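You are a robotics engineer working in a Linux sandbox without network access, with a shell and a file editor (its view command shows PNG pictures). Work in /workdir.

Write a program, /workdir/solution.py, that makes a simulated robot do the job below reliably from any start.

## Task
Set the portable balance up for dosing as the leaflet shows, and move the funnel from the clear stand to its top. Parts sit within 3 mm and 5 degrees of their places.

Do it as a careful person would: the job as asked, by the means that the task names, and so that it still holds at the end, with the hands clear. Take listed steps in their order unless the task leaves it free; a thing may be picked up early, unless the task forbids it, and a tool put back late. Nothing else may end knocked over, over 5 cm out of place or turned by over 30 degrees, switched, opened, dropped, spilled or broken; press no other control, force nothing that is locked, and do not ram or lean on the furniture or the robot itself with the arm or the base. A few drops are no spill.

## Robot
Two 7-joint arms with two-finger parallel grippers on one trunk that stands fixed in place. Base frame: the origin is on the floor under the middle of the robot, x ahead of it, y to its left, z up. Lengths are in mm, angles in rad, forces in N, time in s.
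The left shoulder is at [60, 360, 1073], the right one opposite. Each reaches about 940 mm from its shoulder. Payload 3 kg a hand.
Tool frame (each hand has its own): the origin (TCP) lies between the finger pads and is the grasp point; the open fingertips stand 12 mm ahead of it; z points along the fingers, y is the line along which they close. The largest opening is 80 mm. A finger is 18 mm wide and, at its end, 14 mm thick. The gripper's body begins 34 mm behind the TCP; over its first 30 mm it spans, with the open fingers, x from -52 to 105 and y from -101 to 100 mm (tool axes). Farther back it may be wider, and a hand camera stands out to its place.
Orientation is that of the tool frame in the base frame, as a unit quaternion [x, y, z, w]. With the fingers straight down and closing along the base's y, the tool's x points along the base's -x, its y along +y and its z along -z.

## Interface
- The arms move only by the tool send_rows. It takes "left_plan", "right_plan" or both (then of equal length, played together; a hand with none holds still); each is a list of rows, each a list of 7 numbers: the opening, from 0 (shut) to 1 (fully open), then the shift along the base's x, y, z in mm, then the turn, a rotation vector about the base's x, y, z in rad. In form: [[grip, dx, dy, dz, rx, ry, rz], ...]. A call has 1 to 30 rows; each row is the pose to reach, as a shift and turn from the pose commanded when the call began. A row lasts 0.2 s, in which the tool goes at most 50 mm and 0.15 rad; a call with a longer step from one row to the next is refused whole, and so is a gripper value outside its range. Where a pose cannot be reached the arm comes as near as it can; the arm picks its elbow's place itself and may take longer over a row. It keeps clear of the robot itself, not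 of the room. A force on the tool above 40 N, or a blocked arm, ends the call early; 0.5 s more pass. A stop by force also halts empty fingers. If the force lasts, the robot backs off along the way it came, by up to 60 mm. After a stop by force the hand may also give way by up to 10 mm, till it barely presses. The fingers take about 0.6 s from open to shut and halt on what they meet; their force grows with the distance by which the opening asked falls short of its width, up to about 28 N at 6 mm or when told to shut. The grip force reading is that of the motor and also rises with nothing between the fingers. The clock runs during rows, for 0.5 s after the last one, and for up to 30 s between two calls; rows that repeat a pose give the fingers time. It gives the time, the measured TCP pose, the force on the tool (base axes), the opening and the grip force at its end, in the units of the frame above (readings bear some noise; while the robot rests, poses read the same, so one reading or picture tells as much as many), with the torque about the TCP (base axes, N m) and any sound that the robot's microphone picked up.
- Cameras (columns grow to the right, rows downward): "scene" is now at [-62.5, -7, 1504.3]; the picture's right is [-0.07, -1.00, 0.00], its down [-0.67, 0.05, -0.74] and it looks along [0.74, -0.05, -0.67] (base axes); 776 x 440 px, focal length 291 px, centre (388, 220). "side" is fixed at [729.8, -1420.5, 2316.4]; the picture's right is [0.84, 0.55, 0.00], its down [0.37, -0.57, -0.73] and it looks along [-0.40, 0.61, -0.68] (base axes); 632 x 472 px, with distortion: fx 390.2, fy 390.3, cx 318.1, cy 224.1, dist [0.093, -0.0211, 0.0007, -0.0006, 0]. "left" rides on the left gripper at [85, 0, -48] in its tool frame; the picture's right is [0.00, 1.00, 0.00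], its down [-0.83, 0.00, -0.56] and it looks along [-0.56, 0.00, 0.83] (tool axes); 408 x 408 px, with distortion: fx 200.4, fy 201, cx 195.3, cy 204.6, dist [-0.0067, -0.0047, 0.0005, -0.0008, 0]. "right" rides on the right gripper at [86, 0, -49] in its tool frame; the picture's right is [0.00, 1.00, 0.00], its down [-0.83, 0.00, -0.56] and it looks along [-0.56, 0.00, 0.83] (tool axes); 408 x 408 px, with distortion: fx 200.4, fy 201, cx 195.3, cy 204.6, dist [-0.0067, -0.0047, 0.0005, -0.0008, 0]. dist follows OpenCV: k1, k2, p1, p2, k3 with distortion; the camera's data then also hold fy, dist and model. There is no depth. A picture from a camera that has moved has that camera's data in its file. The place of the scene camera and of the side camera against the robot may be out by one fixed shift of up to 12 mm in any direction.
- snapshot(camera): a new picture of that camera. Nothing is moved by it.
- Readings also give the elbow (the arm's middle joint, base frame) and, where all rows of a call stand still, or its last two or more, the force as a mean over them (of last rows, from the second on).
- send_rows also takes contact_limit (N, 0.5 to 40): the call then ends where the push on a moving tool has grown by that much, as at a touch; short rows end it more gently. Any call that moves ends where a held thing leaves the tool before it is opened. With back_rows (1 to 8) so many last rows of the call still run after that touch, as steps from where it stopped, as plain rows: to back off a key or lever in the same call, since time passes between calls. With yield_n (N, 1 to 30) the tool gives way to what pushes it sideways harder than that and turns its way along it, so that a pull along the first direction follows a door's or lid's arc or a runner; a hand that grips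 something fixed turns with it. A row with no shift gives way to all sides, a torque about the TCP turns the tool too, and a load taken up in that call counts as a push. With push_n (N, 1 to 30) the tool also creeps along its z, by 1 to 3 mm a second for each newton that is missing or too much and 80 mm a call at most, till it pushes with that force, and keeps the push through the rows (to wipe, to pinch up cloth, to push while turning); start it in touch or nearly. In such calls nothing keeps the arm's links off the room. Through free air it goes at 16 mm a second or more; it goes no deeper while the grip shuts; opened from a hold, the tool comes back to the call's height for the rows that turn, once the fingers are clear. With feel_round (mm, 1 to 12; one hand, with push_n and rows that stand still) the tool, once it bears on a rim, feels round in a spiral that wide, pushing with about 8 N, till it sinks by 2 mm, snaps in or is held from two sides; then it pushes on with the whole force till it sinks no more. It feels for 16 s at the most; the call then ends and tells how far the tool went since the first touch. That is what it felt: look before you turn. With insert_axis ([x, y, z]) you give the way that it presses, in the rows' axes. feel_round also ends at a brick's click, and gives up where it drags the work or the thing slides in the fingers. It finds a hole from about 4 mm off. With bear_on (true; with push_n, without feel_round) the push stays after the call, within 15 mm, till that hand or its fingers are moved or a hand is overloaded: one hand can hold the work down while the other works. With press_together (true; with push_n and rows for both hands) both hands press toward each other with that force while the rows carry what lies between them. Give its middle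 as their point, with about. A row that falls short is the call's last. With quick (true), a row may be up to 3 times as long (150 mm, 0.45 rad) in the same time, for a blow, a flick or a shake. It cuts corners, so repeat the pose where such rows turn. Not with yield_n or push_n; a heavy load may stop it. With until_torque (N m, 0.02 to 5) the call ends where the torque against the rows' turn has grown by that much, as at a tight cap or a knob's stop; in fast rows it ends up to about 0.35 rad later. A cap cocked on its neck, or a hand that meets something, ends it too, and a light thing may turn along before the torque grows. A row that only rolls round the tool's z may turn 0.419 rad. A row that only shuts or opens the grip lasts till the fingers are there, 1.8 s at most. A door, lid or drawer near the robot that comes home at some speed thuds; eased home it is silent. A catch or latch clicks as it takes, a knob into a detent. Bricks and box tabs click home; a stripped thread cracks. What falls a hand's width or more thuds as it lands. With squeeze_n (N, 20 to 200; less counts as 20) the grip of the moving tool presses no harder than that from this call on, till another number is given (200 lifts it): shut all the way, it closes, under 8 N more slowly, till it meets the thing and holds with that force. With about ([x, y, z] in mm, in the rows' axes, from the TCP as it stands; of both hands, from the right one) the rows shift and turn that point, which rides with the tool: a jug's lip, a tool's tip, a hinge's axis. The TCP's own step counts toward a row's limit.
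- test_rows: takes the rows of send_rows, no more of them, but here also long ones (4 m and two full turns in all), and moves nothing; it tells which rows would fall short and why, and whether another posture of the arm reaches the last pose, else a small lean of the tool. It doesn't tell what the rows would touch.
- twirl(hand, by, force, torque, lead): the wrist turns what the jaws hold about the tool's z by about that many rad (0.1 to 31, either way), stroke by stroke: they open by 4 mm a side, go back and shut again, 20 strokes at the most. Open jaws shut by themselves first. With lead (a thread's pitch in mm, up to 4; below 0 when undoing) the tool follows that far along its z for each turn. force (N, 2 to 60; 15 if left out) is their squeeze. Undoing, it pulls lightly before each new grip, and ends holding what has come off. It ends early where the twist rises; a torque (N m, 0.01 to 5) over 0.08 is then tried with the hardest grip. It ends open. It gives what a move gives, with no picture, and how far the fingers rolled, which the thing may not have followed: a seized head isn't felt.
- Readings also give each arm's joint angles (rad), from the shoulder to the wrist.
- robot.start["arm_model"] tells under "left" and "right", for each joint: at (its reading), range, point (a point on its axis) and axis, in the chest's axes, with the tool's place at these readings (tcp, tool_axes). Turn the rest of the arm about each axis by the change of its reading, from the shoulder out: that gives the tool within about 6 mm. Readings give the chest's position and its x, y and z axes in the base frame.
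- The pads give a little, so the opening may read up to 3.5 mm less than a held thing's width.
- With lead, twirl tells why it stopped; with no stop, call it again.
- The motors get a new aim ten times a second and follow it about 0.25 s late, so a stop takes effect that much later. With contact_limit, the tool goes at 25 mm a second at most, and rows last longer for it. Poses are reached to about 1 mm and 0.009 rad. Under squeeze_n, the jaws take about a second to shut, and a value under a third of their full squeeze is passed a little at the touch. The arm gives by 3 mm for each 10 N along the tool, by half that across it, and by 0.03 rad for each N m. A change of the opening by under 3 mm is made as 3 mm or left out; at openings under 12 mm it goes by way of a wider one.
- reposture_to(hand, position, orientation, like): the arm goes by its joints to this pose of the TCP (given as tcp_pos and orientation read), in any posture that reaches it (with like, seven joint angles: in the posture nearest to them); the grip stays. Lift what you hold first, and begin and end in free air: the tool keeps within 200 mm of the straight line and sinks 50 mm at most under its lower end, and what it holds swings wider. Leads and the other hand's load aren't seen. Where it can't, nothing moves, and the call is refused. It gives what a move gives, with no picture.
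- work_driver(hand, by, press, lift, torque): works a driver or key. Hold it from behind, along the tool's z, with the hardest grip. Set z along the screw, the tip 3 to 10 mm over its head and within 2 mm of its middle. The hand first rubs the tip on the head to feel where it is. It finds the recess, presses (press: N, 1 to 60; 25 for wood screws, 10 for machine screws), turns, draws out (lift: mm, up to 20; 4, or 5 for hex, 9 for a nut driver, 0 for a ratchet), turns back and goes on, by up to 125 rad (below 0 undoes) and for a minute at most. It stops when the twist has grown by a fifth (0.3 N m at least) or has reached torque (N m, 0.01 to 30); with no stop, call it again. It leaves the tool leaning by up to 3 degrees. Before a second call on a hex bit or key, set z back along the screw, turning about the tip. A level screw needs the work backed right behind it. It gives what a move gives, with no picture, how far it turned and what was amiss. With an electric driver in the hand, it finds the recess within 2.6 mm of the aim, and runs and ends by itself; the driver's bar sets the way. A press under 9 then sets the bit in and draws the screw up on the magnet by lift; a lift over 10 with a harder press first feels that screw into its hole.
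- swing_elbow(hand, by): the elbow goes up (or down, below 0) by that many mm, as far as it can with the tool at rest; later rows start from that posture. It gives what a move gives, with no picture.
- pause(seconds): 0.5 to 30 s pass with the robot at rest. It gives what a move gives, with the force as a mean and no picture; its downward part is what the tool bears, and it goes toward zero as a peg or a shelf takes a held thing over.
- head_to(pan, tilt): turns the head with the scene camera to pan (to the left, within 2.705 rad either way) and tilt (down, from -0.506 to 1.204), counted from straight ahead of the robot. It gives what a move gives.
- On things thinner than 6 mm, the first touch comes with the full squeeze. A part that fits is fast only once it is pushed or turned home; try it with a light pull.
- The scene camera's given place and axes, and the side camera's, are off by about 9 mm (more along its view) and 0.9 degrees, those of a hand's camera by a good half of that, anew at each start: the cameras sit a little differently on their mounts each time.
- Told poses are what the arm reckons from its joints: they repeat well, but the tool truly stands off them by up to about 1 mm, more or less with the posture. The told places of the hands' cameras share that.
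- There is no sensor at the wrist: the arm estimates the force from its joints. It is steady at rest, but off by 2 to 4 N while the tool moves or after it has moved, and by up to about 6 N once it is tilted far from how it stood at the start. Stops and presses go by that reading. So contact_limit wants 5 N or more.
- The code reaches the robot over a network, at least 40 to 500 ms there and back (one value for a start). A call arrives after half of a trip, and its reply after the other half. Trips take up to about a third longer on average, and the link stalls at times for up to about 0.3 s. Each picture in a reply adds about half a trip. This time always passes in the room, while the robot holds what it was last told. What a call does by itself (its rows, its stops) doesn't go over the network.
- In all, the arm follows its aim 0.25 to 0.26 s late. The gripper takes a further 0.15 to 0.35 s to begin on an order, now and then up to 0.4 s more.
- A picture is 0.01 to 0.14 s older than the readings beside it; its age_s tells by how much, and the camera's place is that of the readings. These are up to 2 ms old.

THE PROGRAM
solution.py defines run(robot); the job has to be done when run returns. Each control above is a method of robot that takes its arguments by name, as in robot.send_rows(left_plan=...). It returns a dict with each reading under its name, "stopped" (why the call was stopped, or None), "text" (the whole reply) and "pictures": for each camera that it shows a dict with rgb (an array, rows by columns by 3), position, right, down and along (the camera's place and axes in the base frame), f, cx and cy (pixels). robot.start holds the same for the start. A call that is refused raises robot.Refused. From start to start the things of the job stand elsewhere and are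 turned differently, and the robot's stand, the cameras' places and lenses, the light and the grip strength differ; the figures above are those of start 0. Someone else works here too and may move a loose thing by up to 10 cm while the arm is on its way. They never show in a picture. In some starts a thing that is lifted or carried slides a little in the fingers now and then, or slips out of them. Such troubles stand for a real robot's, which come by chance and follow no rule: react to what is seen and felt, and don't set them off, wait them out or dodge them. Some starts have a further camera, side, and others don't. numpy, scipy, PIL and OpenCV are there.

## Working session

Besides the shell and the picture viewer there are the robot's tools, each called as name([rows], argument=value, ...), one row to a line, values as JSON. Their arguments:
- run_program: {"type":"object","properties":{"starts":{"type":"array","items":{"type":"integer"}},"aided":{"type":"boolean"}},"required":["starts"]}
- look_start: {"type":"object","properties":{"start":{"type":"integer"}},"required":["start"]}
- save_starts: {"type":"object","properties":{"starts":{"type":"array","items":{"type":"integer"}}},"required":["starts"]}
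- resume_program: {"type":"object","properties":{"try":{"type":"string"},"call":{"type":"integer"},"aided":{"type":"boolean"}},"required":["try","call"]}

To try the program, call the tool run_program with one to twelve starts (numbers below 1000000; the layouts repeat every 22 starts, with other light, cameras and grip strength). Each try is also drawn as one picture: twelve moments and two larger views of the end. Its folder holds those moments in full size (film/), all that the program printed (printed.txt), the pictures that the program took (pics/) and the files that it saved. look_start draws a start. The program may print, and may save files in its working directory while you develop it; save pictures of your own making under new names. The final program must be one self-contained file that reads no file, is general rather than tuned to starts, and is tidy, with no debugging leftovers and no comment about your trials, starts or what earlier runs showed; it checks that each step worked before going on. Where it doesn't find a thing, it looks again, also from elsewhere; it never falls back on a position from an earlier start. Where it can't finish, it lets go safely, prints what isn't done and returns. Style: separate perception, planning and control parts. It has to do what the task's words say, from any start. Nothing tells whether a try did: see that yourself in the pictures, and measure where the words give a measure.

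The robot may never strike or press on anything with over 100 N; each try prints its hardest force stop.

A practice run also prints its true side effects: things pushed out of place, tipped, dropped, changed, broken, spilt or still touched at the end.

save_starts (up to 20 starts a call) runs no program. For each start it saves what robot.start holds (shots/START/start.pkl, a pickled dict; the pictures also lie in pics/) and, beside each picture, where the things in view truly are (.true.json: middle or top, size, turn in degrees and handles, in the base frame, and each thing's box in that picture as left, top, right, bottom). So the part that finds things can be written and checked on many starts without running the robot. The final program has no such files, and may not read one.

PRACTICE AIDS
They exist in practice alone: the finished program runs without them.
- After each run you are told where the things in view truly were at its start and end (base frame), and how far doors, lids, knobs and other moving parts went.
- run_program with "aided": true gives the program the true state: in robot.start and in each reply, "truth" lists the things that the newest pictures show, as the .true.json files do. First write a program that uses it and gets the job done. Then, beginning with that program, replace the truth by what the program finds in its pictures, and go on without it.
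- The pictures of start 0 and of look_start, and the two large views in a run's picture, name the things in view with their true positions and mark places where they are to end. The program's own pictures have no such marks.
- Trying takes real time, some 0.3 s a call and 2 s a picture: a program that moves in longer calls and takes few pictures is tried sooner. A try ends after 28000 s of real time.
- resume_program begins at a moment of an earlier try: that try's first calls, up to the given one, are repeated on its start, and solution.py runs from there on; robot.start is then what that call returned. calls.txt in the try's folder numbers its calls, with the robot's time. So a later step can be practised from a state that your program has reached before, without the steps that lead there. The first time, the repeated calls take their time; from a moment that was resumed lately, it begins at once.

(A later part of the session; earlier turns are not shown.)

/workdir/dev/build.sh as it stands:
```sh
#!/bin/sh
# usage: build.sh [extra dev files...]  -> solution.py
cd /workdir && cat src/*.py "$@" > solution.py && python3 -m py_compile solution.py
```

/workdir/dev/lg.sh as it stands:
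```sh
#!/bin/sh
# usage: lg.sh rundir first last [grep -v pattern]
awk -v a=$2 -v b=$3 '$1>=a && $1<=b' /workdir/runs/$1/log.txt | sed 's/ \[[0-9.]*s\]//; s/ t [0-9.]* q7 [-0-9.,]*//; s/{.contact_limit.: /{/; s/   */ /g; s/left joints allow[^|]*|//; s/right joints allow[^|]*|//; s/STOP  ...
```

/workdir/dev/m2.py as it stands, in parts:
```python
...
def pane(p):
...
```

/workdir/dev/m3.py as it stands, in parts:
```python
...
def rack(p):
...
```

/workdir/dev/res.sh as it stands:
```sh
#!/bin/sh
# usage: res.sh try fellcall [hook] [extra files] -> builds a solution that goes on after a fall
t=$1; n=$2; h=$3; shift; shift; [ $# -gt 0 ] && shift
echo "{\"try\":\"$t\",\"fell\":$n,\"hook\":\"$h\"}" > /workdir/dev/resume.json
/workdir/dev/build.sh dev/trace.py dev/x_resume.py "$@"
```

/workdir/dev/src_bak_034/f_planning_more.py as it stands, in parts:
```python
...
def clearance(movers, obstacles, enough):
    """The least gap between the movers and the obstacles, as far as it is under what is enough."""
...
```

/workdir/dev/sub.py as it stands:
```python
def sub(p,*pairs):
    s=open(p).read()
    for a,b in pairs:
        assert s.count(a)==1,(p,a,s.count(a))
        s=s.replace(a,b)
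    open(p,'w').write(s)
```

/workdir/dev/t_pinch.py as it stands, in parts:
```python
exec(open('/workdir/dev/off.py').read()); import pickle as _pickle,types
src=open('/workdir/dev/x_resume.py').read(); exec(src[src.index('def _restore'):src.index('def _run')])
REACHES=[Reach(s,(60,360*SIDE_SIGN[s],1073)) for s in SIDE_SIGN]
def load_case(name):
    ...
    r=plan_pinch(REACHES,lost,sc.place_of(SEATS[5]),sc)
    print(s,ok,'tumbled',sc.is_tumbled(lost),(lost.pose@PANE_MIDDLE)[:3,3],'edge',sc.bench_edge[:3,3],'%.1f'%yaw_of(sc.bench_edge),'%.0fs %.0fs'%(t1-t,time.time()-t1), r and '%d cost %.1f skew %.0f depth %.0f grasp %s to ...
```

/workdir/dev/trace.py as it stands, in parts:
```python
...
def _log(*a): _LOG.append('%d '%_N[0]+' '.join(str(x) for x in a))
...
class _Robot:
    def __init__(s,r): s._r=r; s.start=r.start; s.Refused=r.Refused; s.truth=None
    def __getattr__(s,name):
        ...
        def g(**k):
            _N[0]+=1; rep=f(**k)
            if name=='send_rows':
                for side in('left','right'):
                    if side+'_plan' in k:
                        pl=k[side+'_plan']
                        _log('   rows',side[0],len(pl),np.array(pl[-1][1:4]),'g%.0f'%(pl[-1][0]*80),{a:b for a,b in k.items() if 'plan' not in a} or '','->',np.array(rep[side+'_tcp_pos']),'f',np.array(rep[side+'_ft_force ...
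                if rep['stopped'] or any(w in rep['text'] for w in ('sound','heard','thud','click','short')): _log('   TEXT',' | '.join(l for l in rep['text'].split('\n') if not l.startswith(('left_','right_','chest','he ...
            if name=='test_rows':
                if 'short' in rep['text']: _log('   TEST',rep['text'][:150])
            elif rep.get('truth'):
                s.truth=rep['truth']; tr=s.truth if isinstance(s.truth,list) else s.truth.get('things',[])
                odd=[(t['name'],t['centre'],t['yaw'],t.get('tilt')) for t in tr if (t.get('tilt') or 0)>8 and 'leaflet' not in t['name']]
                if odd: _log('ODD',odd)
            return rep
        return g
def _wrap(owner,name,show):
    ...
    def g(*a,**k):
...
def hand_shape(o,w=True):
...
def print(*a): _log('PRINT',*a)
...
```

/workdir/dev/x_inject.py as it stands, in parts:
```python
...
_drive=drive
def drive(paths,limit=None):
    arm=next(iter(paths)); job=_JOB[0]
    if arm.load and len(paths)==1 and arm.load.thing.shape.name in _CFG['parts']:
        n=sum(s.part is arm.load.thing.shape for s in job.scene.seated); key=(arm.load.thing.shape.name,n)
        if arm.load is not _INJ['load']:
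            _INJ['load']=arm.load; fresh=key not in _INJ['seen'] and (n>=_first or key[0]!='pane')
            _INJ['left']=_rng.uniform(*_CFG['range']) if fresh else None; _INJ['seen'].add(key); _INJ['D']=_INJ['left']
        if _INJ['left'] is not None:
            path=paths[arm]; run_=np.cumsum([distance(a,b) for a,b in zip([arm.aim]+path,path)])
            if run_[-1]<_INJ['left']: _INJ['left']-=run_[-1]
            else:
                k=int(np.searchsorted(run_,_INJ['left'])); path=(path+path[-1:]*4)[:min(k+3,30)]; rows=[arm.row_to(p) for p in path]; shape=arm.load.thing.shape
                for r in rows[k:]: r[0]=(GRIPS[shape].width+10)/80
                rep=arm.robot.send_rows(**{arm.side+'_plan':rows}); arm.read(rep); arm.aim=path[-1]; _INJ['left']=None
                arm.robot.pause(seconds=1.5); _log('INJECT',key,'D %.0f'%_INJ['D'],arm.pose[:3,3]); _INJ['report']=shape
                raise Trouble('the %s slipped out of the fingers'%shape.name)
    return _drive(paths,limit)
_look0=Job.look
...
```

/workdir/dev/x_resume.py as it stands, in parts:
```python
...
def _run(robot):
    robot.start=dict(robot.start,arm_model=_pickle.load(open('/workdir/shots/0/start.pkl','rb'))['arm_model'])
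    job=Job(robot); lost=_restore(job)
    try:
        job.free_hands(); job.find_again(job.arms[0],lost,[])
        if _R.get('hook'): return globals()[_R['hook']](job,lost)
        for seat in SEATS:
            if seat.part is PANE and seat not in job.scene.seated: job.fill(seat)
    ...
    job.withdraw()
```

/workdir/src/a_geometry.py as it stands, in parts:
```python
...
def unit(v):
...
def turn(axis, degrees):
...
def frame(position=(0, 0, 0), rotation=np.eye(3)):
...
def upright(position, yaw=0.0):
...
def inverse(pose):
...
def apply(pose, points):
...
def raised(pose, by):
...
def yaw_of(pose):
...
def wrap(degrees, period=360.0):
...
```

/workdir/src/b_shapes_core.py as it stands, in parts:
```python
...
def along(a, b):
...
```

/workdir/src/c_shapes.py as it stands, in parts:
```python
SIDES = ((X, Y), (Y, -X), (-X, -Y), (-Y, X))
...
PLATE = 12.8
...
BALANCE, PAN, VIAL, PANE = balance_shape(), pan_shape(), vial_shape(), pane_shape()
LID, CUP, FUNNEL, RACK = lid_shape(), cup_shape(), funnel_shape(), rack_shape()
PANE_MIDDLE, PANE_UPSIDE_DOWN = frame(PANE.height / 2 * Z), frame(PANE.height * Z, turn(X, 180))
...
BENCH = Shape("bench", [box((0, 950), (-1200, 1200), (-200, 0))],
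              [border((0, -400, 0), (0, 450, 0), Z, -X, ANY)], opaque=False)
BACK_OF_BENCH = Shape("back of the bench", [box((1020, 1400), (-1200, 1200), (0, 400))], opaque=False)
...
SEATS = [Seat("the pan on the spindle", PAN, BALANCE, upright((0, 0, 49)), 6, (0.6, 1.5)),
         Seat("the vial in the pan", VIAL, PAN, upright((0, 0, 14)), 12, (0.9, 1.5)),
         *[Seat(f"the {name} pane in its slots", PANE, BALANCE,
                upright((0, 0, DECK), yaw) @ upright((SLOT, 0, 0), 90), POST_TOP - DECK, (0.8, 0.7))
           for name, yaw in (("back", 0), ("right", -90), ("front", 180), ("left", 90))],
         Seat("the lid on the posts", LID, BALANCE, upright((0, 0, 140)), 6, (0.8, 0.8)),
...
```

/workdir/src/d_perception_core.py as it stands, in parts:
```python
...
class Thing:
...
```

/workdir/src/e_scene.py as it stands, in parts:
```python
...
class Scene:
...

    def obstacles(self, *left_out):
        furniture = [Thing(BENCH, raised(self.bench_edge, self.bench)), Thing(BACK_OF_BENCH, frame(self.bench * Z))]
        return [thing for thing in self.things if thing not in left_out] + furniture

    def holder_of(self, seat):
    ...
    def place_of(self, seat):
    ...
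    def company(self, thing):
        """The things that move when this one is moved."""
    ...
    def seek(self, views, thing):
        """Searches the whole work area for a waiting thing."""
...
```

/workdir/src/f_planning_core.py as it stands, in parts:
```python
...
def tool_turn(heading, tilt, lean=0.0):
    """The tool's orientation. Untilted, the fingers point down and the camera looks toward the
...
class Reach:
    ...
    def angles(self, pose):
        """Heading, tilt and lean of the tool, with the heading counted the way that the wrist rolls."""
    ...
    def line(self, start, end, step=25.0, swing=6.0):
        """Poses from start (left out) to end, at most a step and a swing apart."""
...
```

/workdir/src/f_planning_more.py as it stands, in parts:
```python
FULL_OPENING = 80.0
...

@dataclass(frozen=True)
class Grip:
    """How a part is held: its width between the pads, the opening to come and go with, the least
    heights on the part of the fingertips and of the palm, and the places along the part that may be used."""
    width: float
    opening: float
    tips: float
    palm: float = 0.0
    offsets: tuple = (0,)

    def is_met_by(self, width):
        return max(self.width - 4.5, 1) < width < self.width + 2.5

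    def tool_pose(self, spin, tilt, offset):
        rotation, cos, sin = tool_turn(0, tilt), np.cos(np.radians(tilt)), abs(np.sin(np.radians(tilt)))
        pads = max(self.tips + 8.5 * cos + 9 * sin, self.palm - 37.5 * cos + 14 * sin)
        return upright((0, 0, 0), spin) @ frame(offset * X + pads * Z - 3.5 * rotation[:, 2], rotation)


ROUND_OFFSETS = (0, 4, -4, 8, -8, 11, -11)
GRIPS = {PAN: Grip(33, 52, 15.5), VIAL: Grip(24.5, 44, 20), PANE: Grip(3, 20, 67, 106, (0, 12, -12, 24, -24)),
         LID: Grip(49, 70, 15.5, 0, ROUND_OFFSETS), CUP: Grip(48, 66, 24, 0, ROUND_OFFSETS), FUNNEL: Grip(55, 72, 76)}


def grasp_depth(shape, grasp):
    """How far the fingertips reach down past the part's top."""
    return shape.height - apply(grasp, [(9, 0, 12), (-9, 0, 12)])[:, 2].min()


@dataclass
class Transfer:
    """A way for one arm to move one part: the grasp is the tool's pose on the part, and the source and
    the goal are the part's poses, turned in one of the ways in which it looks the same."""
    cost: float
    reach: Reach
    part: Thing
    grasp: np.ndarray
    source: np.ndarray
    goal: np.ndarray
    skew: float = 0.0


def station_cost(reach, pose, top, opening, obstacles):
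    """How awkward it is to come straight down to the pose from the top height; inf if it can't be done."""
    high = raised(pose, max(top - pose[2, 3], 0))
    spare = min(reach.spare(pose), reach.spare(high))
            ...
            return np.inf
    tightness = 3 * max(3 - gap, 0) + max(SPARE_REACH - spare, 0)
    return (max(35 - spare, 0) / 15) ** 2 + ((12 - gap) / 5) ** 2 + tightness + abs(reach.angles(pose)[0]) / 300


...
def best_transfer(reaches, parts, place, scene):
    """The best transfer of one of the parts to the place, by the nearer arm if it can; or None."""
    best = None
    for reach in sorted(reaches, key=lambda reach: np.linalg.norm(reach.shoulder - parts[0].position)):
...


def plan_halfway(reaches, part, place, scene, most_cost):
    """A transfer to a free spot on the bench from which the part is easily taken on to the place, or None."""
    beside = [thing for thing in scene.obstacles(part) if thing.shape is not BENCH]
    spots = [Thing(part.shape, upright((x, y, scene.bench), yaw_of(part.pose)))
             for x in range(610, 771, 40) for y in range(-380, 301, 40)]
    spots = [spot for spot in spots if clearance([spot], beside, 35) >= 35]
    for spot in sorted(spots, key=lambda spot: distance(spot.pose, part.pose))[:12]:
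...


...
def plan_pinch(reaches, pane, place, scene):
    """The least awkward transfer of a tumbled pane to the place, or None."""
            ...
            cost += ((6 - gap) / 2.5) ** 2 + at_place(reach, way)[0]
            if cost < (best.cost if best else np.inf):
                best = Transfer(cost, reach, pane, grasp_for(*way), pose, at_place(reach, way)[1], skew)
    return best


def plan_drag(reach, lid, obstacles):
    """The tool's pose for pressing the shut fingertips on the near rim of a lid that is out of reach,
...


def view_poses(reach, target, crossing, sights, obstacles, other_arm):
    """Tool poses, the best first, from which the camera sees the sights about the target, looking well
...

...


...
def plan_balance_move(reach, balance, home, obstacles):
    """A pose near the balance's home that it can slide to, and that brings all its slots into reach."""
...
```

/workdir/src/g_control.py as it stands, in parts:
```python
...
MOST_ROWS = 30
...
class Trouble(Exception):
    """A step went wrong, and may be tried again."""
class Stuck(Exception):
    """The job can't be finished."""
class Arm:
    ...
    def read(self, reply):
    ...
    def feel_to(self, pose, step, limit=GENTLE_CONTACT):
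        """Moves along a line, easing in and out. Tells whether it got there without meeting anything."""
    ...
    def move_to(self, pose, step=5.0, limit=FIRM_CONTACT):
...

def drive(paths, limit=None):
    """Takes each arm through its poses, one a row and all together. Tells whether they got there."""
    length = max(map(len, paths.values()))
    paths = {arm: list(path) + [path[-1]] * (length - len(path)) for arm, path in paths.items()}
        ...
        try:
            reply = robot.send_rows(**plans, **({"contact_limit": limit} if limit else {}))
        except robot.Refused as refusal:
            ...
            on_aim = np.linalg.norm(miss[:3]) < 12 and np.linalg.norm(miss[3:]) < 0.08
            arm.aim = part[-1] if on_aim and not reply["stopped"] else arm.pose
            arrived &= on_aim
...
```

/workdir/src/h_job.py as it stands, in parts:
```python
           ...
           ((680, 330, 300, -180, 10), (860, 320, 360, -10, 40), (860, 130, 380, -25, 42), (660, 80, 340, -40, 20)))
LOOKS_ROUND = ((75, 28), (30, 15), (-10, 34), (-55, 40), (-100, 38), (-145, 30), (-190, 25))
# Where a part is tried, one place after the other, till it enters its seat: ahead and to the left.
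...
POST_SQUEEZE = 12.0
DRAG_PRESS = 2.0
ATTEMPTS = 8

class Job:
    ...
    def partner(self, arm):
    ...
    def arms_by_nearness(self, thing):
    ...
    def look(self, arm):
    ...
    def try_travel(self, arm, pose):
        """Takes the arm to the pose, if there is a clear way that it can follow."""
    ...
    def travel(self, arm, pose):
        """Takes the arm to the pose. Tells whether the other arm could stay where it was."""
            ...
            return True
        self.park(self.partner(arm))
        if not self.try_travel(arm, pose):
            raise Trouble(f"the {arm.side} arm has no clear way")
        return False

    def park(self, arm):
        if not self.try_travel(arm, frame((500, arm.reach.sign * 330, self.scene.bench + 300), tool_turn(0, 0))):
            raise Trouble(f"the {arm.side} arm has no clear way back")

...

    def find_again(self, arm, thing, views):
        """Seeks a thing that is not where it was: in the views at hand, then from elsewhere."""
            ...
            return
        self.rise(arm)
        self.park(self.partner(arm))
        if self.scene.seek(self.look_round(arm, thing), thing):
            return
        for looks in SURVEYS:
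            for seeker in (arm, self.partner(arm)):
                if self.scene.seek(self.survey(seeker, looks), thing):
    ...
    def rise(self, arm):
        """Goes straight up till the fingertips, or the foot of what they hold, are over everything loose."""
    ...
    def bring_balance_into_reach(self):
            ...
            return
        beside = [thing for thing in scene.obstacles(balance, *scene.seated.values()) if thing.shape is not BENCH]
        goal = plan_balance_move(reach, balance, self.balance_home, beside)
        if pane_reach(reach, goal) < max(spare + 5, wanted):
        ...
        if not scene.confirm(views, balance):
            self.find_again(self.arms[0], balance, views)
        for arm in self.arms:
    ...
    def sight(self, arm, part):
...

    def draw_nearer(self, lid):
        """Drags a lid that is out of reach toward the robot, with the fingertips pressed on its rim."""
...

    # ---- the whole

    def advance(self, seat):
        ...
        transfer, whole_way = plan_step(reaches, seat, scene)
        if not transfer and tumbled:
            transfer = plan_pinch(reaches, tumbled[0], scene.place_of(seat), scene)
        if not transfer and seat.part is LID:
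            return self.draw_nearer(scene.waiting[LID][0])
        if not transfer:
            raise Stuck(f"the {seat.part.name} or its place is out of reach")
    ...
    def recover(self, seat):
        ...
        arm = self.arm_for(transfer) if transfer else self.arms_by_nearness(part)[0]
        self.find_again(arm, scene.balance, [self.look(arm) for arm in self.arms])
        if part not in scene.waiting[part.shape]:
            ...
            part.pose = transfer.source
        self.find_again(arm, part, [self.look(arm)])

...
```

```bash
cd /workdir; W=210 dev/lg.sh 038_start1 0 999 'ODD' | grep -v 'rows' | cut -c1-190 | head -50; n=$(grep plan_pinch runs/038_start1/log.txt | tail -1 | cut -d' ' -f1); W=150 dev/lg.sh 038_start1 $n $((n+16)) | grep 'rows\|ODD'
```

```text
2 seek pane False (694.3 197.0 733.6 y15.0 l0.1)
27 is_seen rack True (701.3 176.8 725.6 y14.9 l0.0) 0.69 err [ 0.3 -0.2 0.6] yaw -75.0 tilt 0
27 seek rack True (701.3 176.8 725.6 y14.9 l0.0)
27 is_seen bench True (550.3 0.0 725.7 y-0.1 l0.0) 0.82
27 seek_bench_edge (550.3 0.0 -0.0 y-0.1 l0.0)
27 is_seen pane True (755.8 30.1 798.0 y10.2 l137.2) 0.52 err [ 0.1 -1.1 0.1] yaw 10.0 tilt 42
27 seek pane True (744.4 95.7 726.1 y10.2 l42.8)
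27 plan_step the right pane in its slots left cost 4.0 grasp [-13.8 0. 83.6] pick [14.9 30. 0. ] spare 250 place [16.1 30. 0. ] spare 21 whole True
31 post_observer [ 813.1 -273.8 1039.2] [96.2 25.3 -0.2]
32 is_seen rack True (700.4 176.5 725.6 y14.7 l0.0) 0.76 err [-0.6 -0.5 0.6] yaw -75.0 tilt 0
32 is_seen pane True (685.1 234.5 733.6 y14.7 l0.0) 0.79 err [ 0.1 -0.5 0.6] yaw 15.0 tilt 0
34 is_seen rack True (700.5 176.5 725.6 y14.7 l0.0) 0.84 err [-0.5 -0.5 0.6] yaw -75.0 tilt 0
34 is_seen pane True (685.3 234.6 733.6 y14.7 l0.0) 0.78 err [ 0.3 -0.4 0.6] yaw 15.0 tilt 0
40 is_seen rack True (700.6 176.5 725.6 y14.6 l0.0) 0.80 err [-0.4 -0.5 0.6] yaw -75.0 tilt 0
40 is_seen pane True (685.4 234.7 733.6 y14.6 l0.0) 0.71 err [ 0.4 -0.3 0.6] yaw 15.0 tilt 0
48 is_seen pane True (791.9 -80.2 901.5 y15.8 l0.2) 0.62 0.46 err [-1. -0.4 0.5] yaw 16.0 tilt 0
48 is_seen balance True (777.4 -24.9 725.7 y16.1 l0.0) 0.65 0.74 err [-0.5 -0.2 0.7] yaw -74.0 tilt 0
48 measure_held pane True off seat [ -1.4 -0.1 130.2 0.2 0.1 -0.3] slid [-0.9 -0.7 0. ]
53 is_seen pane True (793.2 -80.1 876.2 y16.2 l0.2) 0.62 0.48 err [ 0.1 -0. 0.2] yaw 16.0 tilt 0
53 is_seen balance True (777.3 -25.0 725.7 y16.1 l0.0) 0.68 0.74 err [-0.5 -0.3 0.7] yaw -74.0 tilt 0
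53 measure_held pane True off seat [ -0.1 -0.3 104.8 -0.1 -0.1 0.1] slid [-0.6 -0.6 -0.7]
60 is_seen pane True (793.3 -81.1 771.5 y16.1 l0.3) 0.66 0.74 err [ 0.5 -0.8 0.5] yaw 16.0 tilt 0
60 measure_seated the right pane in its slots [0.8 0.3] [-0.3 -1. 0.2 -0.3 0.2 -0. ]
60 plan_step the front pane in its slots left cost 1.0 grasp [-0.6 0. 80.4] pick [-165.4 10. -0. ] spare 76 place [-73.8 10. -0. ] spare 58 whole True
64 post_observer [ 599.6 -178.3 990.3] [48. 35.8 -0. ]
65 is_seen rack True (703.8 176.3 725.6 y14.9 l0.0) 0.36 err [2.8 0.3 0.6] yaw -75.0 tilt 0
65 is_seen pane True (719.2 118.3 733.6 y-165.2 l0.0) 0.66 err [ 2.2 -0.6 0.6] yaw 15.0 tilt 0
67 is_seen rack True (704.0 175.5 725.6 y15.4 l0.0) 0.36 err [ 3. -0.5 0.6] yaw -75.0 tilt 0
67 is_seen pane True (719.9 117.7 733.6 y-164.5 l0.0) 0.55 err [ 2.9 -1.3 0.6] yaw 15.0 tilt 0
73 is_seen rack True (704.3 175.5 725.6 y15.2 l0.0) 0.35 err [ 3.3 -0.5 0.6] yaw -75.0 tilt 0
73 is_seen pane True (719.9 117.7 733.6 y-164.7 l0.0) 0.47 err [ 3. -1.4 0.6] yaw 15.0 tilt 0
81 is_seen pane True (723.1 -43.7 901.6 y-74.0 l0.2) 0.70 0.70 err [0.1 0.2 0.6] yaw 106.0 tilt 0
81 is_seen balance True (777.8 -24.9 725.7 y16.1 l0.0) 0.71 0.75 err [ 0. -0.2 0.7] yaw -74.0 tilt 0
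81 measure_held pane True off seat [ 2.9 -0.7 130.3 -0. 0.2 -0.2] slid [ 0.7 -3.4 0.2]
87 is_seen pane True (722.8 -40.7 876.5 y-74.0 l0.1) 0.73 0.70 err [-0.2 -0.6 0.5] yaw 106.0 tilt 0
87 is_seen balance True (778.0 -24.9 725.7 y16.1 l0.0) 0.71 0.75 err [ 0.1 -0.2 0.7] yaw -74.0 tilt 0
87 measure_held pane True off seat [ -0.2 -0.3 105.1 -0.1 -0.1 -0.1] slid [ 0.7 -3.6 -0.3]
94 is_seen pane True (723.0 -40.7 770.6 y-74.1 l0.1) 0.72 0.79 err [-0. 0.2 -0.4] yaw 106.0 tilt 0
94 measure_seated the front pane in its slots [0.7 0.2] [ 0. -0. -0.7 0.1 0. -0.2]
94 plan_step NONE
94 plan_pinch left cost 8.4 skew -45 depth 19 grasp [ 0. 0. 91.] tool [10.2 0.3 -2.2]
99 is_seen pane True (743.9 95.9 726.0 y10.8 l42.5) 0.58 err [ 0.1 0.4 -0.8] yaw 11.0 tilt 40
109 post_observer [ 727.1 -167.2 956.3] [79.9 45.8 0.2]
114 is_seen pane True (761.9 29.3 899.4 y15.9 l0.1) 0.76 0.61 err [-1.2 -0.6 0.4] yaw 16.0 tilt 0
114 is_seen balance True (777.2 -25.0 725.7 y16.1 l0.0) 0.58 0.72 err [-0.7 -0.3 0.7] yaw -74.0 tilt 0
114 measure_held pane True off seat [ 0.4 -0.7 128.1 -0.1 -0.1 -0.2] slid [-0.3 -0.6 -1.4]
120 is_seen pane True (762.0 29.8 876.3 y15.9 l0.1) 0.75 0.59 err [-1.1 -0.3 0.3] yaw 16.0 tilt 0
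120 is_seen balance True (777.2 -25.0 725.7 y16.1 l0.0) 0.60 0.72 err [-0.6 -0.3 0.7] yaw -74.0 tilt 0
120 measure_held pane True off seat [ 0.5 -0.3 104.9 0. -0.1 -0.2] slid [-0.2 -0.6 -1.7]
127 is_seen pane True (761.8 29.8 770.8 y16.0 l0.5) 0.74 0.69 err [-1.5 -0.4 -0.3] yaw 16.0 tilt 0
94 ODD [('glass pane', [750.0, 63.0, 763.0], 11.0, 40)]
96 rows r 10 [ -99.6 -151.7 35.4] g80 -> [ 500. -330.8 1026. ] f [ 1. -1.1 2.6] w 80.0
96 ODD [('glass pane', [750.0, 63.0, 763.0], 11.0, 40)]
98 rows l 15 [ 31.5 78.5 -82.3] g35 -> [753.4 41.7 835.9] f [-0.5 0.1 0.2] w 35.7
98 ODD [('glass pane', [750.0, 63.0, 763.0], 11.0, 40)]
99 ODD [('glass pane', [750.0, 63.0, 763.0], 11.0, 40)]
100 rows l 5 [ 0.5 0.5 -12.8] g35 {12.0} -> [754.5 42.3 822.9] f [-0.3 0. 0.4] w 35.7
100 ODD [('glass pane', [750.0, 63.0, 763.0], 11.0, 40)]
101 rows l 2 [-0.5 -0.4 -0.1] g35 {12.0} -> [753.5 41.9 822.9] f [-0.2 0.2 -0.7] w 35.7
101 ODD [('glass pane', [750.0, 63.0, 763.0], 11.0, 40)]
102 rows l 13 [ 0.4 -1.3 -32. ] g35 {7.0} -> [753.6 40.1 790.7] f [-0.7 0. 0.4] w 35.7
102 ODD [('glass pane', [750.0, 63.0, 763.0], 11.0, 40)]
103 rows l 3 [0. 0. 0.] g25 -> [753.6 40.3 790.7] f [-0.6 0.4 0.6] w 25.7
103 ODD [('glass pane', [750.0, 63.0, 763.0], 11.0, 40)]
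104 rows l 14 [-13.4 69.2 25.7] g25 {12.0} -> [740.3 109.7 817.1] f [ 0.5 -0.7 0.3] w 25.7
104 ODD [('glass pane', [742.0, 107.0, 772.0], 13.0, 16)]
105 rows l 3 [0. 0. 0.] g0 -> [740.6 109.5 818.1] f [ 1.2 -1.8 2.3] w 2.4
106 rows l 9 [ 0. 0. 30.] g0 {12.0} -> [740.8 109.4 847.2] f [ 0.1 0.9 -1.5] w 2.4
107 rows l 10 [ 0. 0. 146.4] g0 -> [740.4 109.5 993.3] f [-0.2 -0.6 -3.1] w 2.4
109 rows r 14 [227.2 162.9 -69.7] g80 -> [ 727.1 -167.2 956.3] f [2.1 0.7 1.5] w 80.0
```

```bash
cd /workdir; python3 - <<'E'
exec(open('dev/sub.py').read())
sub('dev/trace.py',("                if odd: _log('ODD',odd)\n","""                if odd and odd!=s.odd: _log('ODD',odd)
                s.odd=odd
                for t in tr:
                    if t['name'] in ('pane rack','portable balance','clear stand'):
                        c=np.array([*t['centre'],t['yaw']]); o=s.was.setdefault(t['name'],c)
                        if np.abs(c-o).max()>3.5: _log('MOVED',t['name'],c-o); s.was[t['name']]=c
"""),("s.truth=None","s.truth=None; s.odd=None; s.was={}"))
E
python3 dev/mont.py v/a.png 4 260 $(ls runs/038_start1/pics/*left.png | tail -6) $(ls runs/038_start1/film/*.png | tail -4 | head -2) 2>&1 | tail -1; ls runs/038_start1/film
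```

```text
00_0s.png
01_21s.png
02_72s.png
03_93s.png
04_114s.png
05_142s.png
06_167s.png
07_214s.png
08_258s.png
09_308s.png
10_388s.png
11_437s.png
```

```bash
cd /workdir; dev/res.sh 037_start10 81; grep -n pause runs/037_start10/calls.txt runs/037_start2/calls.txt runs/037_start4/calls.txt runs/037_start9/calls.txt runs/037_start6/calls.txt
```

```text
runs/037_start10/calls.txt:81:81 130.3 s pause
runs/037_start2/calls.txt:77:77 123.9 s pause
runs/037_start4/calls.txt:192:192 336.3 s pause
runs/037_start9/calls.txt:151:151 263.8 s pause
runs/037_start9/calls.txt:203:203 356.2 s pause
runs/037_start6/calls.txt:81:81 131.8 s pause
runs/037_start6/calls.txt:194:194 309.4 s pause
```

resume_program(try="037_start10", call=81, aided=true)

```text
start 10: the program ran to its end; ended at 909 s after 535 calls; force stops 0; side effects: none; picture: runs/039_start10/film.png
truly, at the start (base frame, mm): black vial pan middle [636.0, -226.0, 738.0], turned -53.0 degrees; dosing vial middle [742.0, -205.0, 753.0], turned -100.0 degrees; glass pane middle [666.0, 251.0, 782.0], turned 9.0 degrees; glass pane middle [672.0, 211.0, 782.0], turned 9.0 degrees; glass pane middle [678.0, 172.0, 782.0], turned 9.0 degrees; glass pane middle [685.0, 132.0, 782.0], turned 9.0 degrees; shield lid middle [885.0, 179.0, 740.0], turned -84.0 degrees; black funnel cup middle [868.0, -253.0, 810.0], turned -97.0 degrees; powder funnel middle [860.0, -323.0, 795.0], turned -97.0 degrees; pane rack middle [675.0, 191.0, 739.0], turned -81.0 degrees; portable balance middle [780.0, -50.0, 798.0], turned -90.0 degrees; clear stand middle [864.0, -289.0, 767.0], turned -97.0 degrees
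truly, at the end (base frame, mm): black vial pan middle [636.0, -226.0, 738.0], turned -53.0 degrees; dosing vial middle [742.0, -205.0, 753.0], turned -100.0 degrees; glass pane middle [564.0, 300.0, 726.0], turned -92.0 degrees; glass pane middle [833.0, -10.0, 820.0], turned -74.0 degrees; glass pane middle [794.0, -79.0, 820.0], turned 16.0 degrees; glass pane middle [724.0, -40.0, 820.0], turned -74.0 degrees; shield lid middle [885.0, 179.0, 740.0], turned -84.0 degrees; black funnel cup middle [868.0, -253.0, 810.0], turned -97.0 degrees; powder funnel middle [860.0, -323.0, 795.0], turned -97.0 degrees; pane rack middle [675.0, 191.0, 739.0], turned -81.0 degrees
```

```bash
cd /workdir; n=$(grep plan_pinch runs/039_start10/log.txt | head -1 | cut -d' ' -f1); W=230 dev/lg.sh 039_start10 $n $((n+40)) | head -24; grep 'TROUBLE' runs/039_start10/log.txt | cut -c1-100
```

```text
133 is_seen pane True (723.5 -41.4 770.3 y-74.5 l0.1) 0.73 0.78 err [-0.6 -1.3 -0.7] yaw -74.0 tilt 0
133 measure_seated the front pane in its slots [1.1 0.6] [-0. 0.4 -1. 0. -0.1 -0.6]
133 plan_step NONE
133 plan_pinch right cost 7.1 skew 50 depth 26 grasp [-0.6 0. 85.4] tool [ 93.9 7.3 -40. ]
135 rows l 12 [-223.7 372.1 107.6] g20 -> [ 499.7 330. 1025.3] f [ 0. 0. -1.2] w 19.8
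135 try_travel NOWAY right [ 598.8 -177.6 991.1] [48. 35.5 -0.3] -> [507.2 293.6 761.8] [ 93.9 7.3 -40. ]
137 rows l 2 [0.3 0. 0.3] g20 -> [ 499.7 329.9 1025.4] f [-0.1 -0.1 -1.2] w 19.8
137 try_travel NOWAY right [ 598.8 -177.6 991.1] [48. 35.5 -0.3] -> [507.2 293.6 761.8] [ 93.9 7.3 -40. ]
137 TROUBLE the right arm has no clear way
137 PRINT Trying again, as the right arm has no clear way.
138 rows l 3 [0. 0. 0.] g32 -> [ 499.7 329.9 1025.4] f [-0.1 -0.1 -1.3] w 31.8
139 rows r 3 [0. 0. 0.] g80 -> [ 598.9 -177.6 991. ] f [0.9 0.4 0.8] w 80.1
141 is_seen balance True (776.1 -26.3 725.6 y16.0 l0.0) 0.74 0.74 err [-2.8 -1.6 0.6] yaw -74.0 tilt 0
141 seek balance True (776.1 -26.3 725.6 y16.0 l0.0)
142 seek pane False (613.1 297.2 726.3 y87.5 l89.6)
144 rows l 2 [0.3 0.1 0.2] g32 -> [ 500.3 330.5 1026.1] f [ 0.8 -0.5 -1.1] w 31.8
144 try_travel NOWAY right [ 598.9 -177.6 991. ] [48. 35.5 -0.3] -> [510. 279. 988.7] [10. -0.3 0. ]
144 try_travel NOWAY right [ 598.9 -177.6 991. ] [48. 35.5 -0.3] -> [539.4 191.9 976.5] [55. 5.7 0. ]
146 rows r 11 [ 35.2 355.9 -10.2] g80 -> [635.1 178. 981.2] f [-0.7 1. 0.8] w 80.1
149 rows r 15 [-135.1 -508. 44.4] g80 -> [ 498.8 -330.2 1024.8] f [0.2 2.5 1.3] w 80.1
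149 seek pane False (613.1 297.2 726.3 y87.5 l89.6)
151 rows r 6 [175.5 100.2 8.7] g80 -> [ 674.9 -229.7 1033. ] f [-1.1 0.7 0.1] w 80.1
154 rows r 7 [-18.1 60.4 -24.5] g80 -> [ 656.9 -168.8 1009.6] f [0.4 0.7 0.3] w 80.1
157 rows r 8 [ 92.6 -81.4 -58.8] g80 -> [ 749.6 -250.5 950.2] f [0.3 1.9 1. ] w 80.1
137 TROUBLE the right arm has no clear way
193 TROUBLE the right arm has no clear way
249 TROUBLE the right arm has no clear way
305 TROUBLE the right arm has no clear way
361 TROUBLE the right arm has no clear way
417 TROUBLE the right arm has no clear way
473 TROUBLE the right arm has no clear way
529 TROUBLE the right arm has no clear way
529 TROUBLE STUCK the pane could not be put in
```

```bash
cd /workdir; cat > dev/t_edge2.py <<'E'
__name__='x'; exec(open('/workdir/dev/t_pinch.py').read())
sc,lost,views=load_case('037_start10'); sc.bench_edge=frame(550*X); sc.waiting[PANE]=[lost]; sc.rack.pose=upright((2000,0,725))
for y in (200,350,420,500):
    out=[]
    for yaw in (-45,-30,0,30,45):
        lost.pose=upright((550+22,y,sc.bench+1.5),yaw+90)@frame(rotation=turn(X,90))@inverse(PANE_MIDDLE)
        t=time.time(); r=plan_pinch(REACHES,lost,sc.place_of(SEATS[5]),sc)
        out.append('%d: %s'%(yaw,r and '%s c%.0f s%.0f d%.0f'%('LR'[r.reach.sign<0],r.cost,abs(r.skew),grasp_depth(PANE,r.grasp))))
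    print(y,' | '.join(out))
E
OMP_NUM_THREADS=1 python3 dev/t_edge2.py; python3 dev/mont.py v/a.png 2 500 start0/pics/000_side.png $(ls runs/039_start10/pics/*left.png | sed -n 4p)
```

```text
200 -45: R c7 s50 d26 | -30: R c7 s50 d26 | 0: R c7 s45 d26 | 30: L c8 s50 d26 | 45: L c8 s50 d26
350 -45: L c8 s55 d26 | -30: R c10 s50 d26 | 0: R c7 s45 d26 | 30: L c10 s50 d19 | 45: L c8 s50 d26
420 -45: L c8 s45 d26 | -30: L c9 s65 d26 | 0: None | 30: L c10 s65 d26 | 45: L c9 s65 d26
500 -45: L c8 s50 d26 | -30: L c8 s50 d26 | 0: L c12 s60 d19 | 30: L c12 s60 d19 | 45: L c10 s55 d19
```

View /workdir/v/a.png

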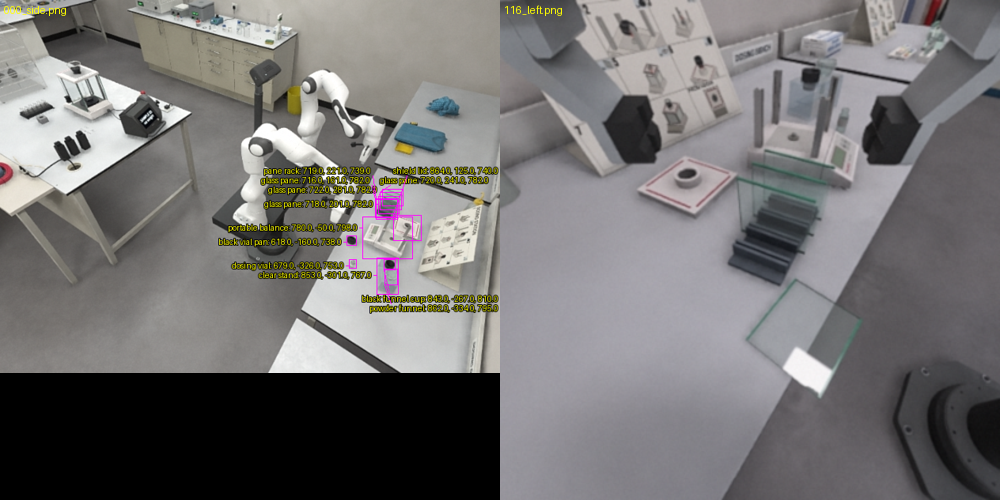

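```bash
cd /workdir; python3 - <<'E'
exec(open('dev/sub.py').read())
sub('src/f_planning_more.py',
('''def station_cost(reach, pose, top, opening, obstacles):
    """How awkward it is to come straight down to the pose from the top height; inf if it can't be done."""
''','''def catches_pane(pose, obstacles):
    """Whether fingers that shut in that pose would meet a pane among the obstacles."""
    return clearance([thing for thing in obstacles if thing.shape is PANE], [Thing(hand_shape(0), pose)], 0) < 0


def station_cost(reach, pose, top, opening, obstacles):
    """How awkward it is to come straight down to the pose from the top height; inf if it can't be done."""
'''),
('''    tightness = 3''','''    if catches_pane(pose, obstacles):
        return np.inf
    tightness = 3'''),
("            if cost < (best.cost if best else np.inf):\n","            if cost < (best.cost if best else np.inf) and not catches_pane(tools[0], obstacles):\n"))
s=open('src/f_planning_more.py').read()
a,b=s.index('def plan_drag(reach'),s.index('def view_poses')
s=s[:a]+'''@dataclass
class Drag:
    """The tool's poses while its fingertips, at that opening, press on a thing and draw it along."""
    opening: float
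    poses: list


def best_drag(reach, spot, headings, opening, steps, obstacles):
    """The least awkward way to press on the spot and take it through the steps, with its cost."""
    drags = []
    for heading, tilt in itertools.product(headings, range(-50, 51, 10)):
        press = frame(spot, tool_turn(heading, tilt)) @ frame((-9 * np.sign(tilt), 0, -12))
        poses = [press] + [step @ press for step in steps]
        cost = (tilt / 25) ** 2
        for pose in poses[::-1][::3] + poses[:1]:
            cost += station_cost(reach, pose, spot[2] + 40, opening, obstacles) if cost < np.inf else 0
        drags.append((cost, Drag(opening, poses)))
    cost, drag = min(drags, key=lambda option: option[0])
    return drag if cost < np.inf else None


def plan_lid_drag(reach, lid, scene):
    """A drag that draws a lid which is out of reach nearer by its rim; or None."""
    back = unit((reach.shoulder - lid.position) * (1, 1, 0))
    spots = apply(lid.pose, [61 * (u + k * v) + PLATE * Z for u, v in SIDES for k in np.linspace(-1, 1, 9)])
    spot, heading = max(spots, key=lambda spot: spot @ back), np.degrees(np.arctan2(back[1], back[0]))
    beside = scene.beside(lid)
    needed = clearance([lid], beside, 6) - 1
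    for length, swing in itertools.product((70, 45, 25), (0, 20, -20, 40, -40)):
        steps = [frame(k * length * turn(Z, swing) @ back) for k in (0.5, 1)]
        if clearance([Thing(LID, steps[-1] @ lid.pose)], beside, needed) >= needed:
            drag = best_drag(reach, spot, [heading], 0, steps, scene.obstacles(lid))
            if drag:
                return drag
    return None


SLIDE_STEP, SLIDE_TURN = 12.0, 15.0
# A pane on the bench can be pinched when a corner juts out and its middle is this far from the edge.
EDGE_INSET = 24.0


def slide_steps(pane, beside, is_short_by, turns):
    """The shortest way to slide the pane among the things beside it till it is short of its goal by
    no more steps. Each step is a motion from where the pane lies now; there are none if there is no way."""
    middle = (pane.pose @ PANE_MIDDLE)[:3, 3]
    needed = clearance([pane], beside, 5) - 2.5
    moves = [np.array((i, j, 0)) for i in (-1, 0, 1) for j in (-1, 0, 1)] + [np.array((0, 0, k)) for k in turns]
    queue, reached = [(0.0, (0, 0, 0), 0.0, [])], set()
    while queue and len(reached) < 5000:
        _, cell, length, steps = heapq.heappop(queue)
        if cell in reached:
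            continue
        reached.add(cell)
        step = upright(middle + SLIDE_STEP * np.array([*cell[:2], 0]), SLIDE_TURN * cell[2]) @ frame(-middle)
        slid = Thing(PANE, step @ pane.pose)
        if clearance([slid], beside, needed) >= needed:
            short = is_short_by(slid)
            if not short:
                return (steps + [step])[1:]
            for move in moves:
                longer = length + np.linalg.norm(move)
                heapq.heappush(queue, (longer + 1.5 * short + 1e-9 * len(queue), tuple(cell + move), longer,
                                       steps + [step]))
    return []


def plan_pane_drag(reach, pane, scene):
    """A drag for a pane that can't be pinched as it lies: to the bench's front edge if it is flat on
    the bench, or else a little way off what it rests on; or None."""
    beside, middle = scene.beside(pane), pane.pose @ PANE_MIDDLE

    def short_of_edge(slid):
        seen_from_edge = inverse(scene.bench_edge) @ slid.pose @ PANE_MIDDLE
        return (abs(round((seen_from_edge[0, 3] - EDGE_INSET) / SLIDE_STEP))
                + abs(round(wrap(yaw_of(seen_from_edge) - 45, 90) / SLIDE_TURN)))

    normal = middle[:3, 1] * np.sign(middle[2, 1])
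    if normal[2] < np.cos(np.radians(55)):
        return None
    if middle[2, 3] < scene.bench + 4:
        steps, opening = slide_steps(pane, beside, short_of_edge, (-1, 1)), 40
    else:
        steps, opening = slide_steps(pane, beside, lambda slid: clearance([slid], beside, 20) < 20, ())[:3], 0
    downhill = normal * normal[2] - Z
    spot = middle[:3, 3] + 1.5 * normal + 30 * downhill / max(np.linalg.norm(downhill), 0.2)
    return steps and best_drag(reach, spot, range(0, 360, 30), opening, steps, beside)


'''+s[b:]
open('src/f_planning_more.py','w').write(s)
sub('src/f_planning_more.py',("    beside = [thing for thing in scene.obstacles(part) if thing.shape is not BENCH]\n    spots = [Thing","    spots = [Thing"),
("if clearance([spot], beside, 35) >= 35]","if clearance([spot], scene.beside(part), 35) >= 35]"),
('with its cost."""\n    drags','or None."""\n    drags'))
sub('src/e_scene.py',('''    def obstacles(self, *left_out):
        furniture = [Thing(BENCH, raised(self.bench_edge, self.bench)), Thing(BACK_OF_BENCH, frame(self.bench * Z))]
        return [thing for thing in self.things if thing not in left_out] + furniture
''','''    def beside(self, *left_out):
        return [thing for thing in self.things if thing not in left_out] + [Thing(BACK_OF_BENCH, frame(self.bench * Z))]

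    def obstacles(self, *left_out):
        return self.beside(*left_out) + [Thing(BENCH, raised(self.bench_edge, self.bench))]
'''))
sub('src/g_control.py',('''def drive(paths, limit=None):
    """Takes each arm through its poses, one a row and all together. Tells whether they got there."""
''','''def drive(paths, limit=None, push=None):
    """Takes each arm through its poses, one a row and all together, till the force has grown by the
    limit, or keeping up a push along the fingers. Tells whether they got there."""
    options = {name: value for name, value in (("contact_limit", limit), ("push_n", push)) if value}
'''),('''**plans, **({"contact_limit": limit} if limit else {}))''','''**plans, **options)'''),
('''arm.aim = part[-1] if on_aim and not reply["stopped"] else arm.pose''','''arm.aim = part[-1] if on_aim and not reply["stopped"] and not push else arm.pose'''))
s=open('src/h_job.py').read()
a,b=s.index('    def draw_nearer('),s.index('    # ---- the whole')
s=s[:a]+'''    def drag(self, thing, plan):
        """Draws a thing that can't be taken where it lies along under the fingertips, and finds it again."""
        arm = self.arms_by_nearness(thing)[0]
        drag = plan(arm.reach, thing, self.scene)
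        if not drag:
            raise Stuck(f"the {thing.shape.name} can't be taken where it lies")
        self.park(self.partner(arm))
        arm.opening = drag.opening
        self.travel(arm, raised(drag.poses[0], 40))
        self.sight(arm, thing)
        if not arm.feel_to(raised(drag.poses[0], -8), 3):
            way = [pose for a, b in zip(drag.poses, drag.poses[1:]) for pose in arm.reach.line(a, b, 6, 5)]
            for first in range(0, len(way), MOST_ROWS):
                sunk = (arm.aim - drag.poses[0])[2, 3]
                drive({arm: [raised(pose, sunk) for pose in way[first:first + MOST_ROWS]]}, push=DRAG_PUSH)
            thing.pose = drag.poses[-1] @ inverse(drag.poses[0]) @ thing.pose
        arm.move_to(raised(arm.aim, 40), 10, None)
        arm.opening = FULL_OPENING
        self.rise(arm)
        self.find_again(thing, [self.look(arm)])

'''+s[b:]
open('src/h_job.py','w').write(s)
sub('src/h_job.py',("DRAG_PRESS = 2.0","DRAG_PUSH = 8.0"),
("        beside = [thing for thing in scene.obstacles(balance, *scene.seated.values()) if thing.shape is not BENCH]\n        goal = plan_balance_move(reach, balance, self.balance_home, beside)",
 "        goal = plan_balance_move(reach, balance, self.balance_home, scene.beside(*scene.company(balance)))"),
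('''        if not transfer and seat.part is LID:
            return self.draw_nearer(scene.waiting[LID][0])
''','''        if not transfer and tumbled:
            return self.drag(tumbled[0], plan_pane_drag)
        if not transfer and seat.part is LID:
            return self.drag(scene.waiting[LID][0], plan_lid_drag)
'''),
('''    def find_again(self, arm, thing, views):''','''    def find_again(self, thing, views):'''),
('''        self.rise(arm)
        self.park(self.partner(arm))
        if self.scene.seek(self.look_round''','''        arm, partner = self.arms_by_nearness(thing)
        self.rise(arm)
        self.park(partner)
        if self.scene.seek(self.look_round'''),
("for seeker in (arm, self.partner(arm)):","for seeker in (arm, partner):"),
("self.find_again(self.arms[0], balance, views)","self.find_again(balance, views)"),
("self.find_again(arm, scene.balance, [","self.find_again(scene.balance, ["),
("self.find_again(arm, part, [","self.find_again(part, ["),
('''        self.park(self.partner(arm))
        if not self.try_travel(arm, pose):
            raise Trouble(f"the {arm.side} arm has no clear way")
        return False

    def park(self, arm):
        if not self.try_travel(arm, frame((500, arm.reach.sign * 330, self.scene.bench + 300), tool_turn(0, 0))):
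''','''        for place in (PARKED, PARKED_WIDE):
            self.park(self.partner(arm), place)
            if self.try_travel(arm, pose):
                return False
        raise Trouble(f"the {arm.side} arm has no clear way")

    def park(self, arm, place=PARKED):
        x, y, height = place
        if not self.try_travel(arm, frame((x, arm.reach.sign * y, self.scene.bench + height), tool_turn(0, 0))):
'''),
("LOOKS_ROUND = ","PARKED, PARKED_WIDE = (500, 330, 300), (380, 660, 300)\n# The heading and the pitch of each look at the place where a thing was lost.\nLOOKS_ROUND = "),
("ATTEMPTS = 8","ATTEMPTS = 12"))
sub('dev/x_resume.py',("job.find_again(job.arms[0],lost,[])","job.find_again(lost,[])"))
sub('dev/x_inject.py',("def drive(paths,limit=None):","def drive(paths,limit=None,push=None):"),("return _drive(paths,limit)","return _drive(paths,limit,push)"))
sub('dev/t_pinch.py',("    print(s,ok,","    if not r:\n        t2=time.time(); g=plan_pane_drag(REACHES[0],lost,sc); print('   drag %.0fs'%(time.time()-t2),g and (g.opening,len(g.poses),g.poses[0][:3,3],REACHES[0].angles(g.poses[0]),g.poses[-1][:3,3],REACHES[0].angles(g.poses[-1])))\n    print(s,ok,"))
E
cat >> dev/trace.py <<'E'
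_wrap(globals(),'plan_pane_drag',lambda g,reach,*a:'%s %d %s %s -> %s %s'%(g.opening,len(g.poses),g.poses[0][:3,3],reach.angles(g.poses[0]),g.poses[-1][:3,3],reach.angles(g.poses[-1])) if g else 'NONE')
E
OMP_NUM_THREADS=1 python3 dev/t_pinch.py 0 8 13| cut -c1-170
```

```text
   drag 1s (40, 8, array([661.2 ,  83.28, 740.69]), array([-30.,  -0.,   0.]), array([577.2 ,  83.28, 740.69]), array([-30.,  -0.,   0.]))
0 True tumbled True [661.54  81.16 727.22] edge [551.69  -0.    -0.  ] 0.1 15s 12s NoneTraceback (most recent call last):
  File "/workdir/dev/t_pinch.py", line 17, in <module>
    t2=time.time(); g=plan_pane_drag(REACHES[0],lost,sc); print('   drag %.0fs'%(time.time()-t2),g and (g.opening,len(g.poses),g.poses[0][:3,3],REACHES[0].angles(g.poses[0]),g.poses[-1][:3,3],REACHES[0].angles(g.poses[-1])))
                      ~~~~~~~~~~~~~~^^^^^^^^^^^^^^^^^^^^
  File "<string>", line 1449, in plan_pane_drag
  File "<string>", line 1416, in slide_steps
ValueError: The truth value of an array with more than one element is ambiguous. Use a.any() or a.all()
```

```bash
cd /workdir; python3 - <<'E'
exec(open('dev/sub.py').read())
sub('src/f_planning_more.py',('''    moves = [np.array((i, j, 0)) for i in (-1, 0, 1) for j in (-1, 0, 1)] + [np.array((0, 0, k)) for k in turns]
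    queue, reached = [(0.0, (0, 0, 0), 0.0, [])], set()
    while queue and len(reached) < 5000:
        _, cell, length, steps = heapq.heappop(queue)
        if cell in reached:
            continue
        reached.add(cell)
        step = upright(middle + SLIDE_STEP * np.array([*cell[:2], 0]), SLIDE_TURN * cell[2]) @ frame(-middle)
        slid = Thing(PANE, step @ pane.pose)
        if clearance([slid], beside, needed) >= needed:
            short = is_short_by(slid)
            if not short:
                return (steps + [step])[1:]
            for move in moves:
                longer = length + np.linalg.norm(move)
                heapq.heappush(queue, (longer + 1.5 * short + 1e-9 * len(queue), tuple(cell + move), longer,
                                       steps + [step]))
    return []
''','''    moves = [(i, j, 0) for i in (-1, 0, 1) for j in (-1, 0, 1)] + [(0, 0, k) for k in turns]

    def step_to(i, j, k):
        return upright(middle + SLIDE_STEP * (i * X + j * Y), SLIDE_TURN * k) @ frame(-middle)

    queue, reached = [(0.0, 0.0, [(0, 0, 0)])], set()
    while queue and len(reached) < 5000:
        _, length, cells = heapq.heappop(queue)
        if cells[-1] in reached:
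            continue
        reached.add(cells[-1])
        slid = Thing(PANE, step_to(*cells[-1]) @ pane.pose)
        if clearance([slid], beside, needed) >= needed:
            short = is_short_by(slid)
            if not short:
                return [step_to(*cell) for cell in cells[1:]]
            for move in moves:
                longer = length + np.linalg.norm(move)
                heapq.heappush(queue, (longer + 1.5 * short, longer, cells + [tuple(np.add(cells[-1], move))]))
    return []
'''))
E
OMP_NUM_THREADS=1 python3 dev/t_pinch.py 8 13| cut -c1-170; dev/res.sh 037_start8 75
```

```text
   drag 1s None
8 True tumbled True [718.21  98.24 742.34] edge [551.19  -0.    -0.  ] 0.1 17s 16s None
   drag 0s None
13 True tumbled True [685.13 190.42 782.84] edge [549.24   0.    -0.  ] -0.0 12s 7s None
```

resume_program(try="037_start8", call=75, aided=true)

```text
start 8: the program ran to its end; ended at 457 s after 180 calls; force stops 0; side effects: dose pane0 on the floor; picture: runs/040_start8/film.png
truly, at the start (base frame, mm): black vial pan middle [848.0, -216.0, 738.0], turned -114.0 degrees; dosing vial middle [622.0, -266.0, 753.0], turned -67.0 degrees; glass pane middle [642.0, 247.0, 782.0], turned 32.0 degrees; glass pane middle [663.0, 213.0, 782.0], turned 32.0 degrees; glass pane middle [684.0, 179.0, 782.0], turned 32.0 degrees; glass pane middle [706.0, 145.0, 782.0], turned 32.0 degrees; shield lid middle [926.0, 174.0, 740.0], turned -100.0 degrees; black funnel cup middle [811.0, -316.0, 810.0], turned -99.0 degrees; powder funnel middle [801.0, -385.0, 795.0], turned -99.0 degrees; pane rack middle [674.0, 196.0, 739.0], turned -58.0 degrees; portable balance middle [780.0, -50.0, 798.0], turned -90.0 degrees
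truly, at the end (base frame, mm): black vial pan middle [848.0, -216.0, 738.0], turned -114.0 degrees; dosing vial middle [622.0, -266.0, 753.0], turned -67.0 degrees; glass pane middle [385.0, -64.0, 1.0], turned 15.0 degrees; glass pane middle [786.0, -92.0, 820.0], turned 15.0 degrees; glass pane middle [827.0, -23.0, 820.0], turned -75.0 degrees; glass pane middle [693.0, 89.0, 731.0], turned 28.0 degrees; shield lid middle [926.0, 174.0, 740.0], turned -100.0 degrees; black funnel cup middle [811.0, -316.0, 810.0], turned -99.0 degrees; powder funnel middle [801.0, -385.0, 795.0], turned -99.0 degrees; pane rack middle [662.0, 205.0, 739.0], turned -62.0 degrees; clear stand middle [806.0, -351.0, 767.0], turned -99.0 degrees
```

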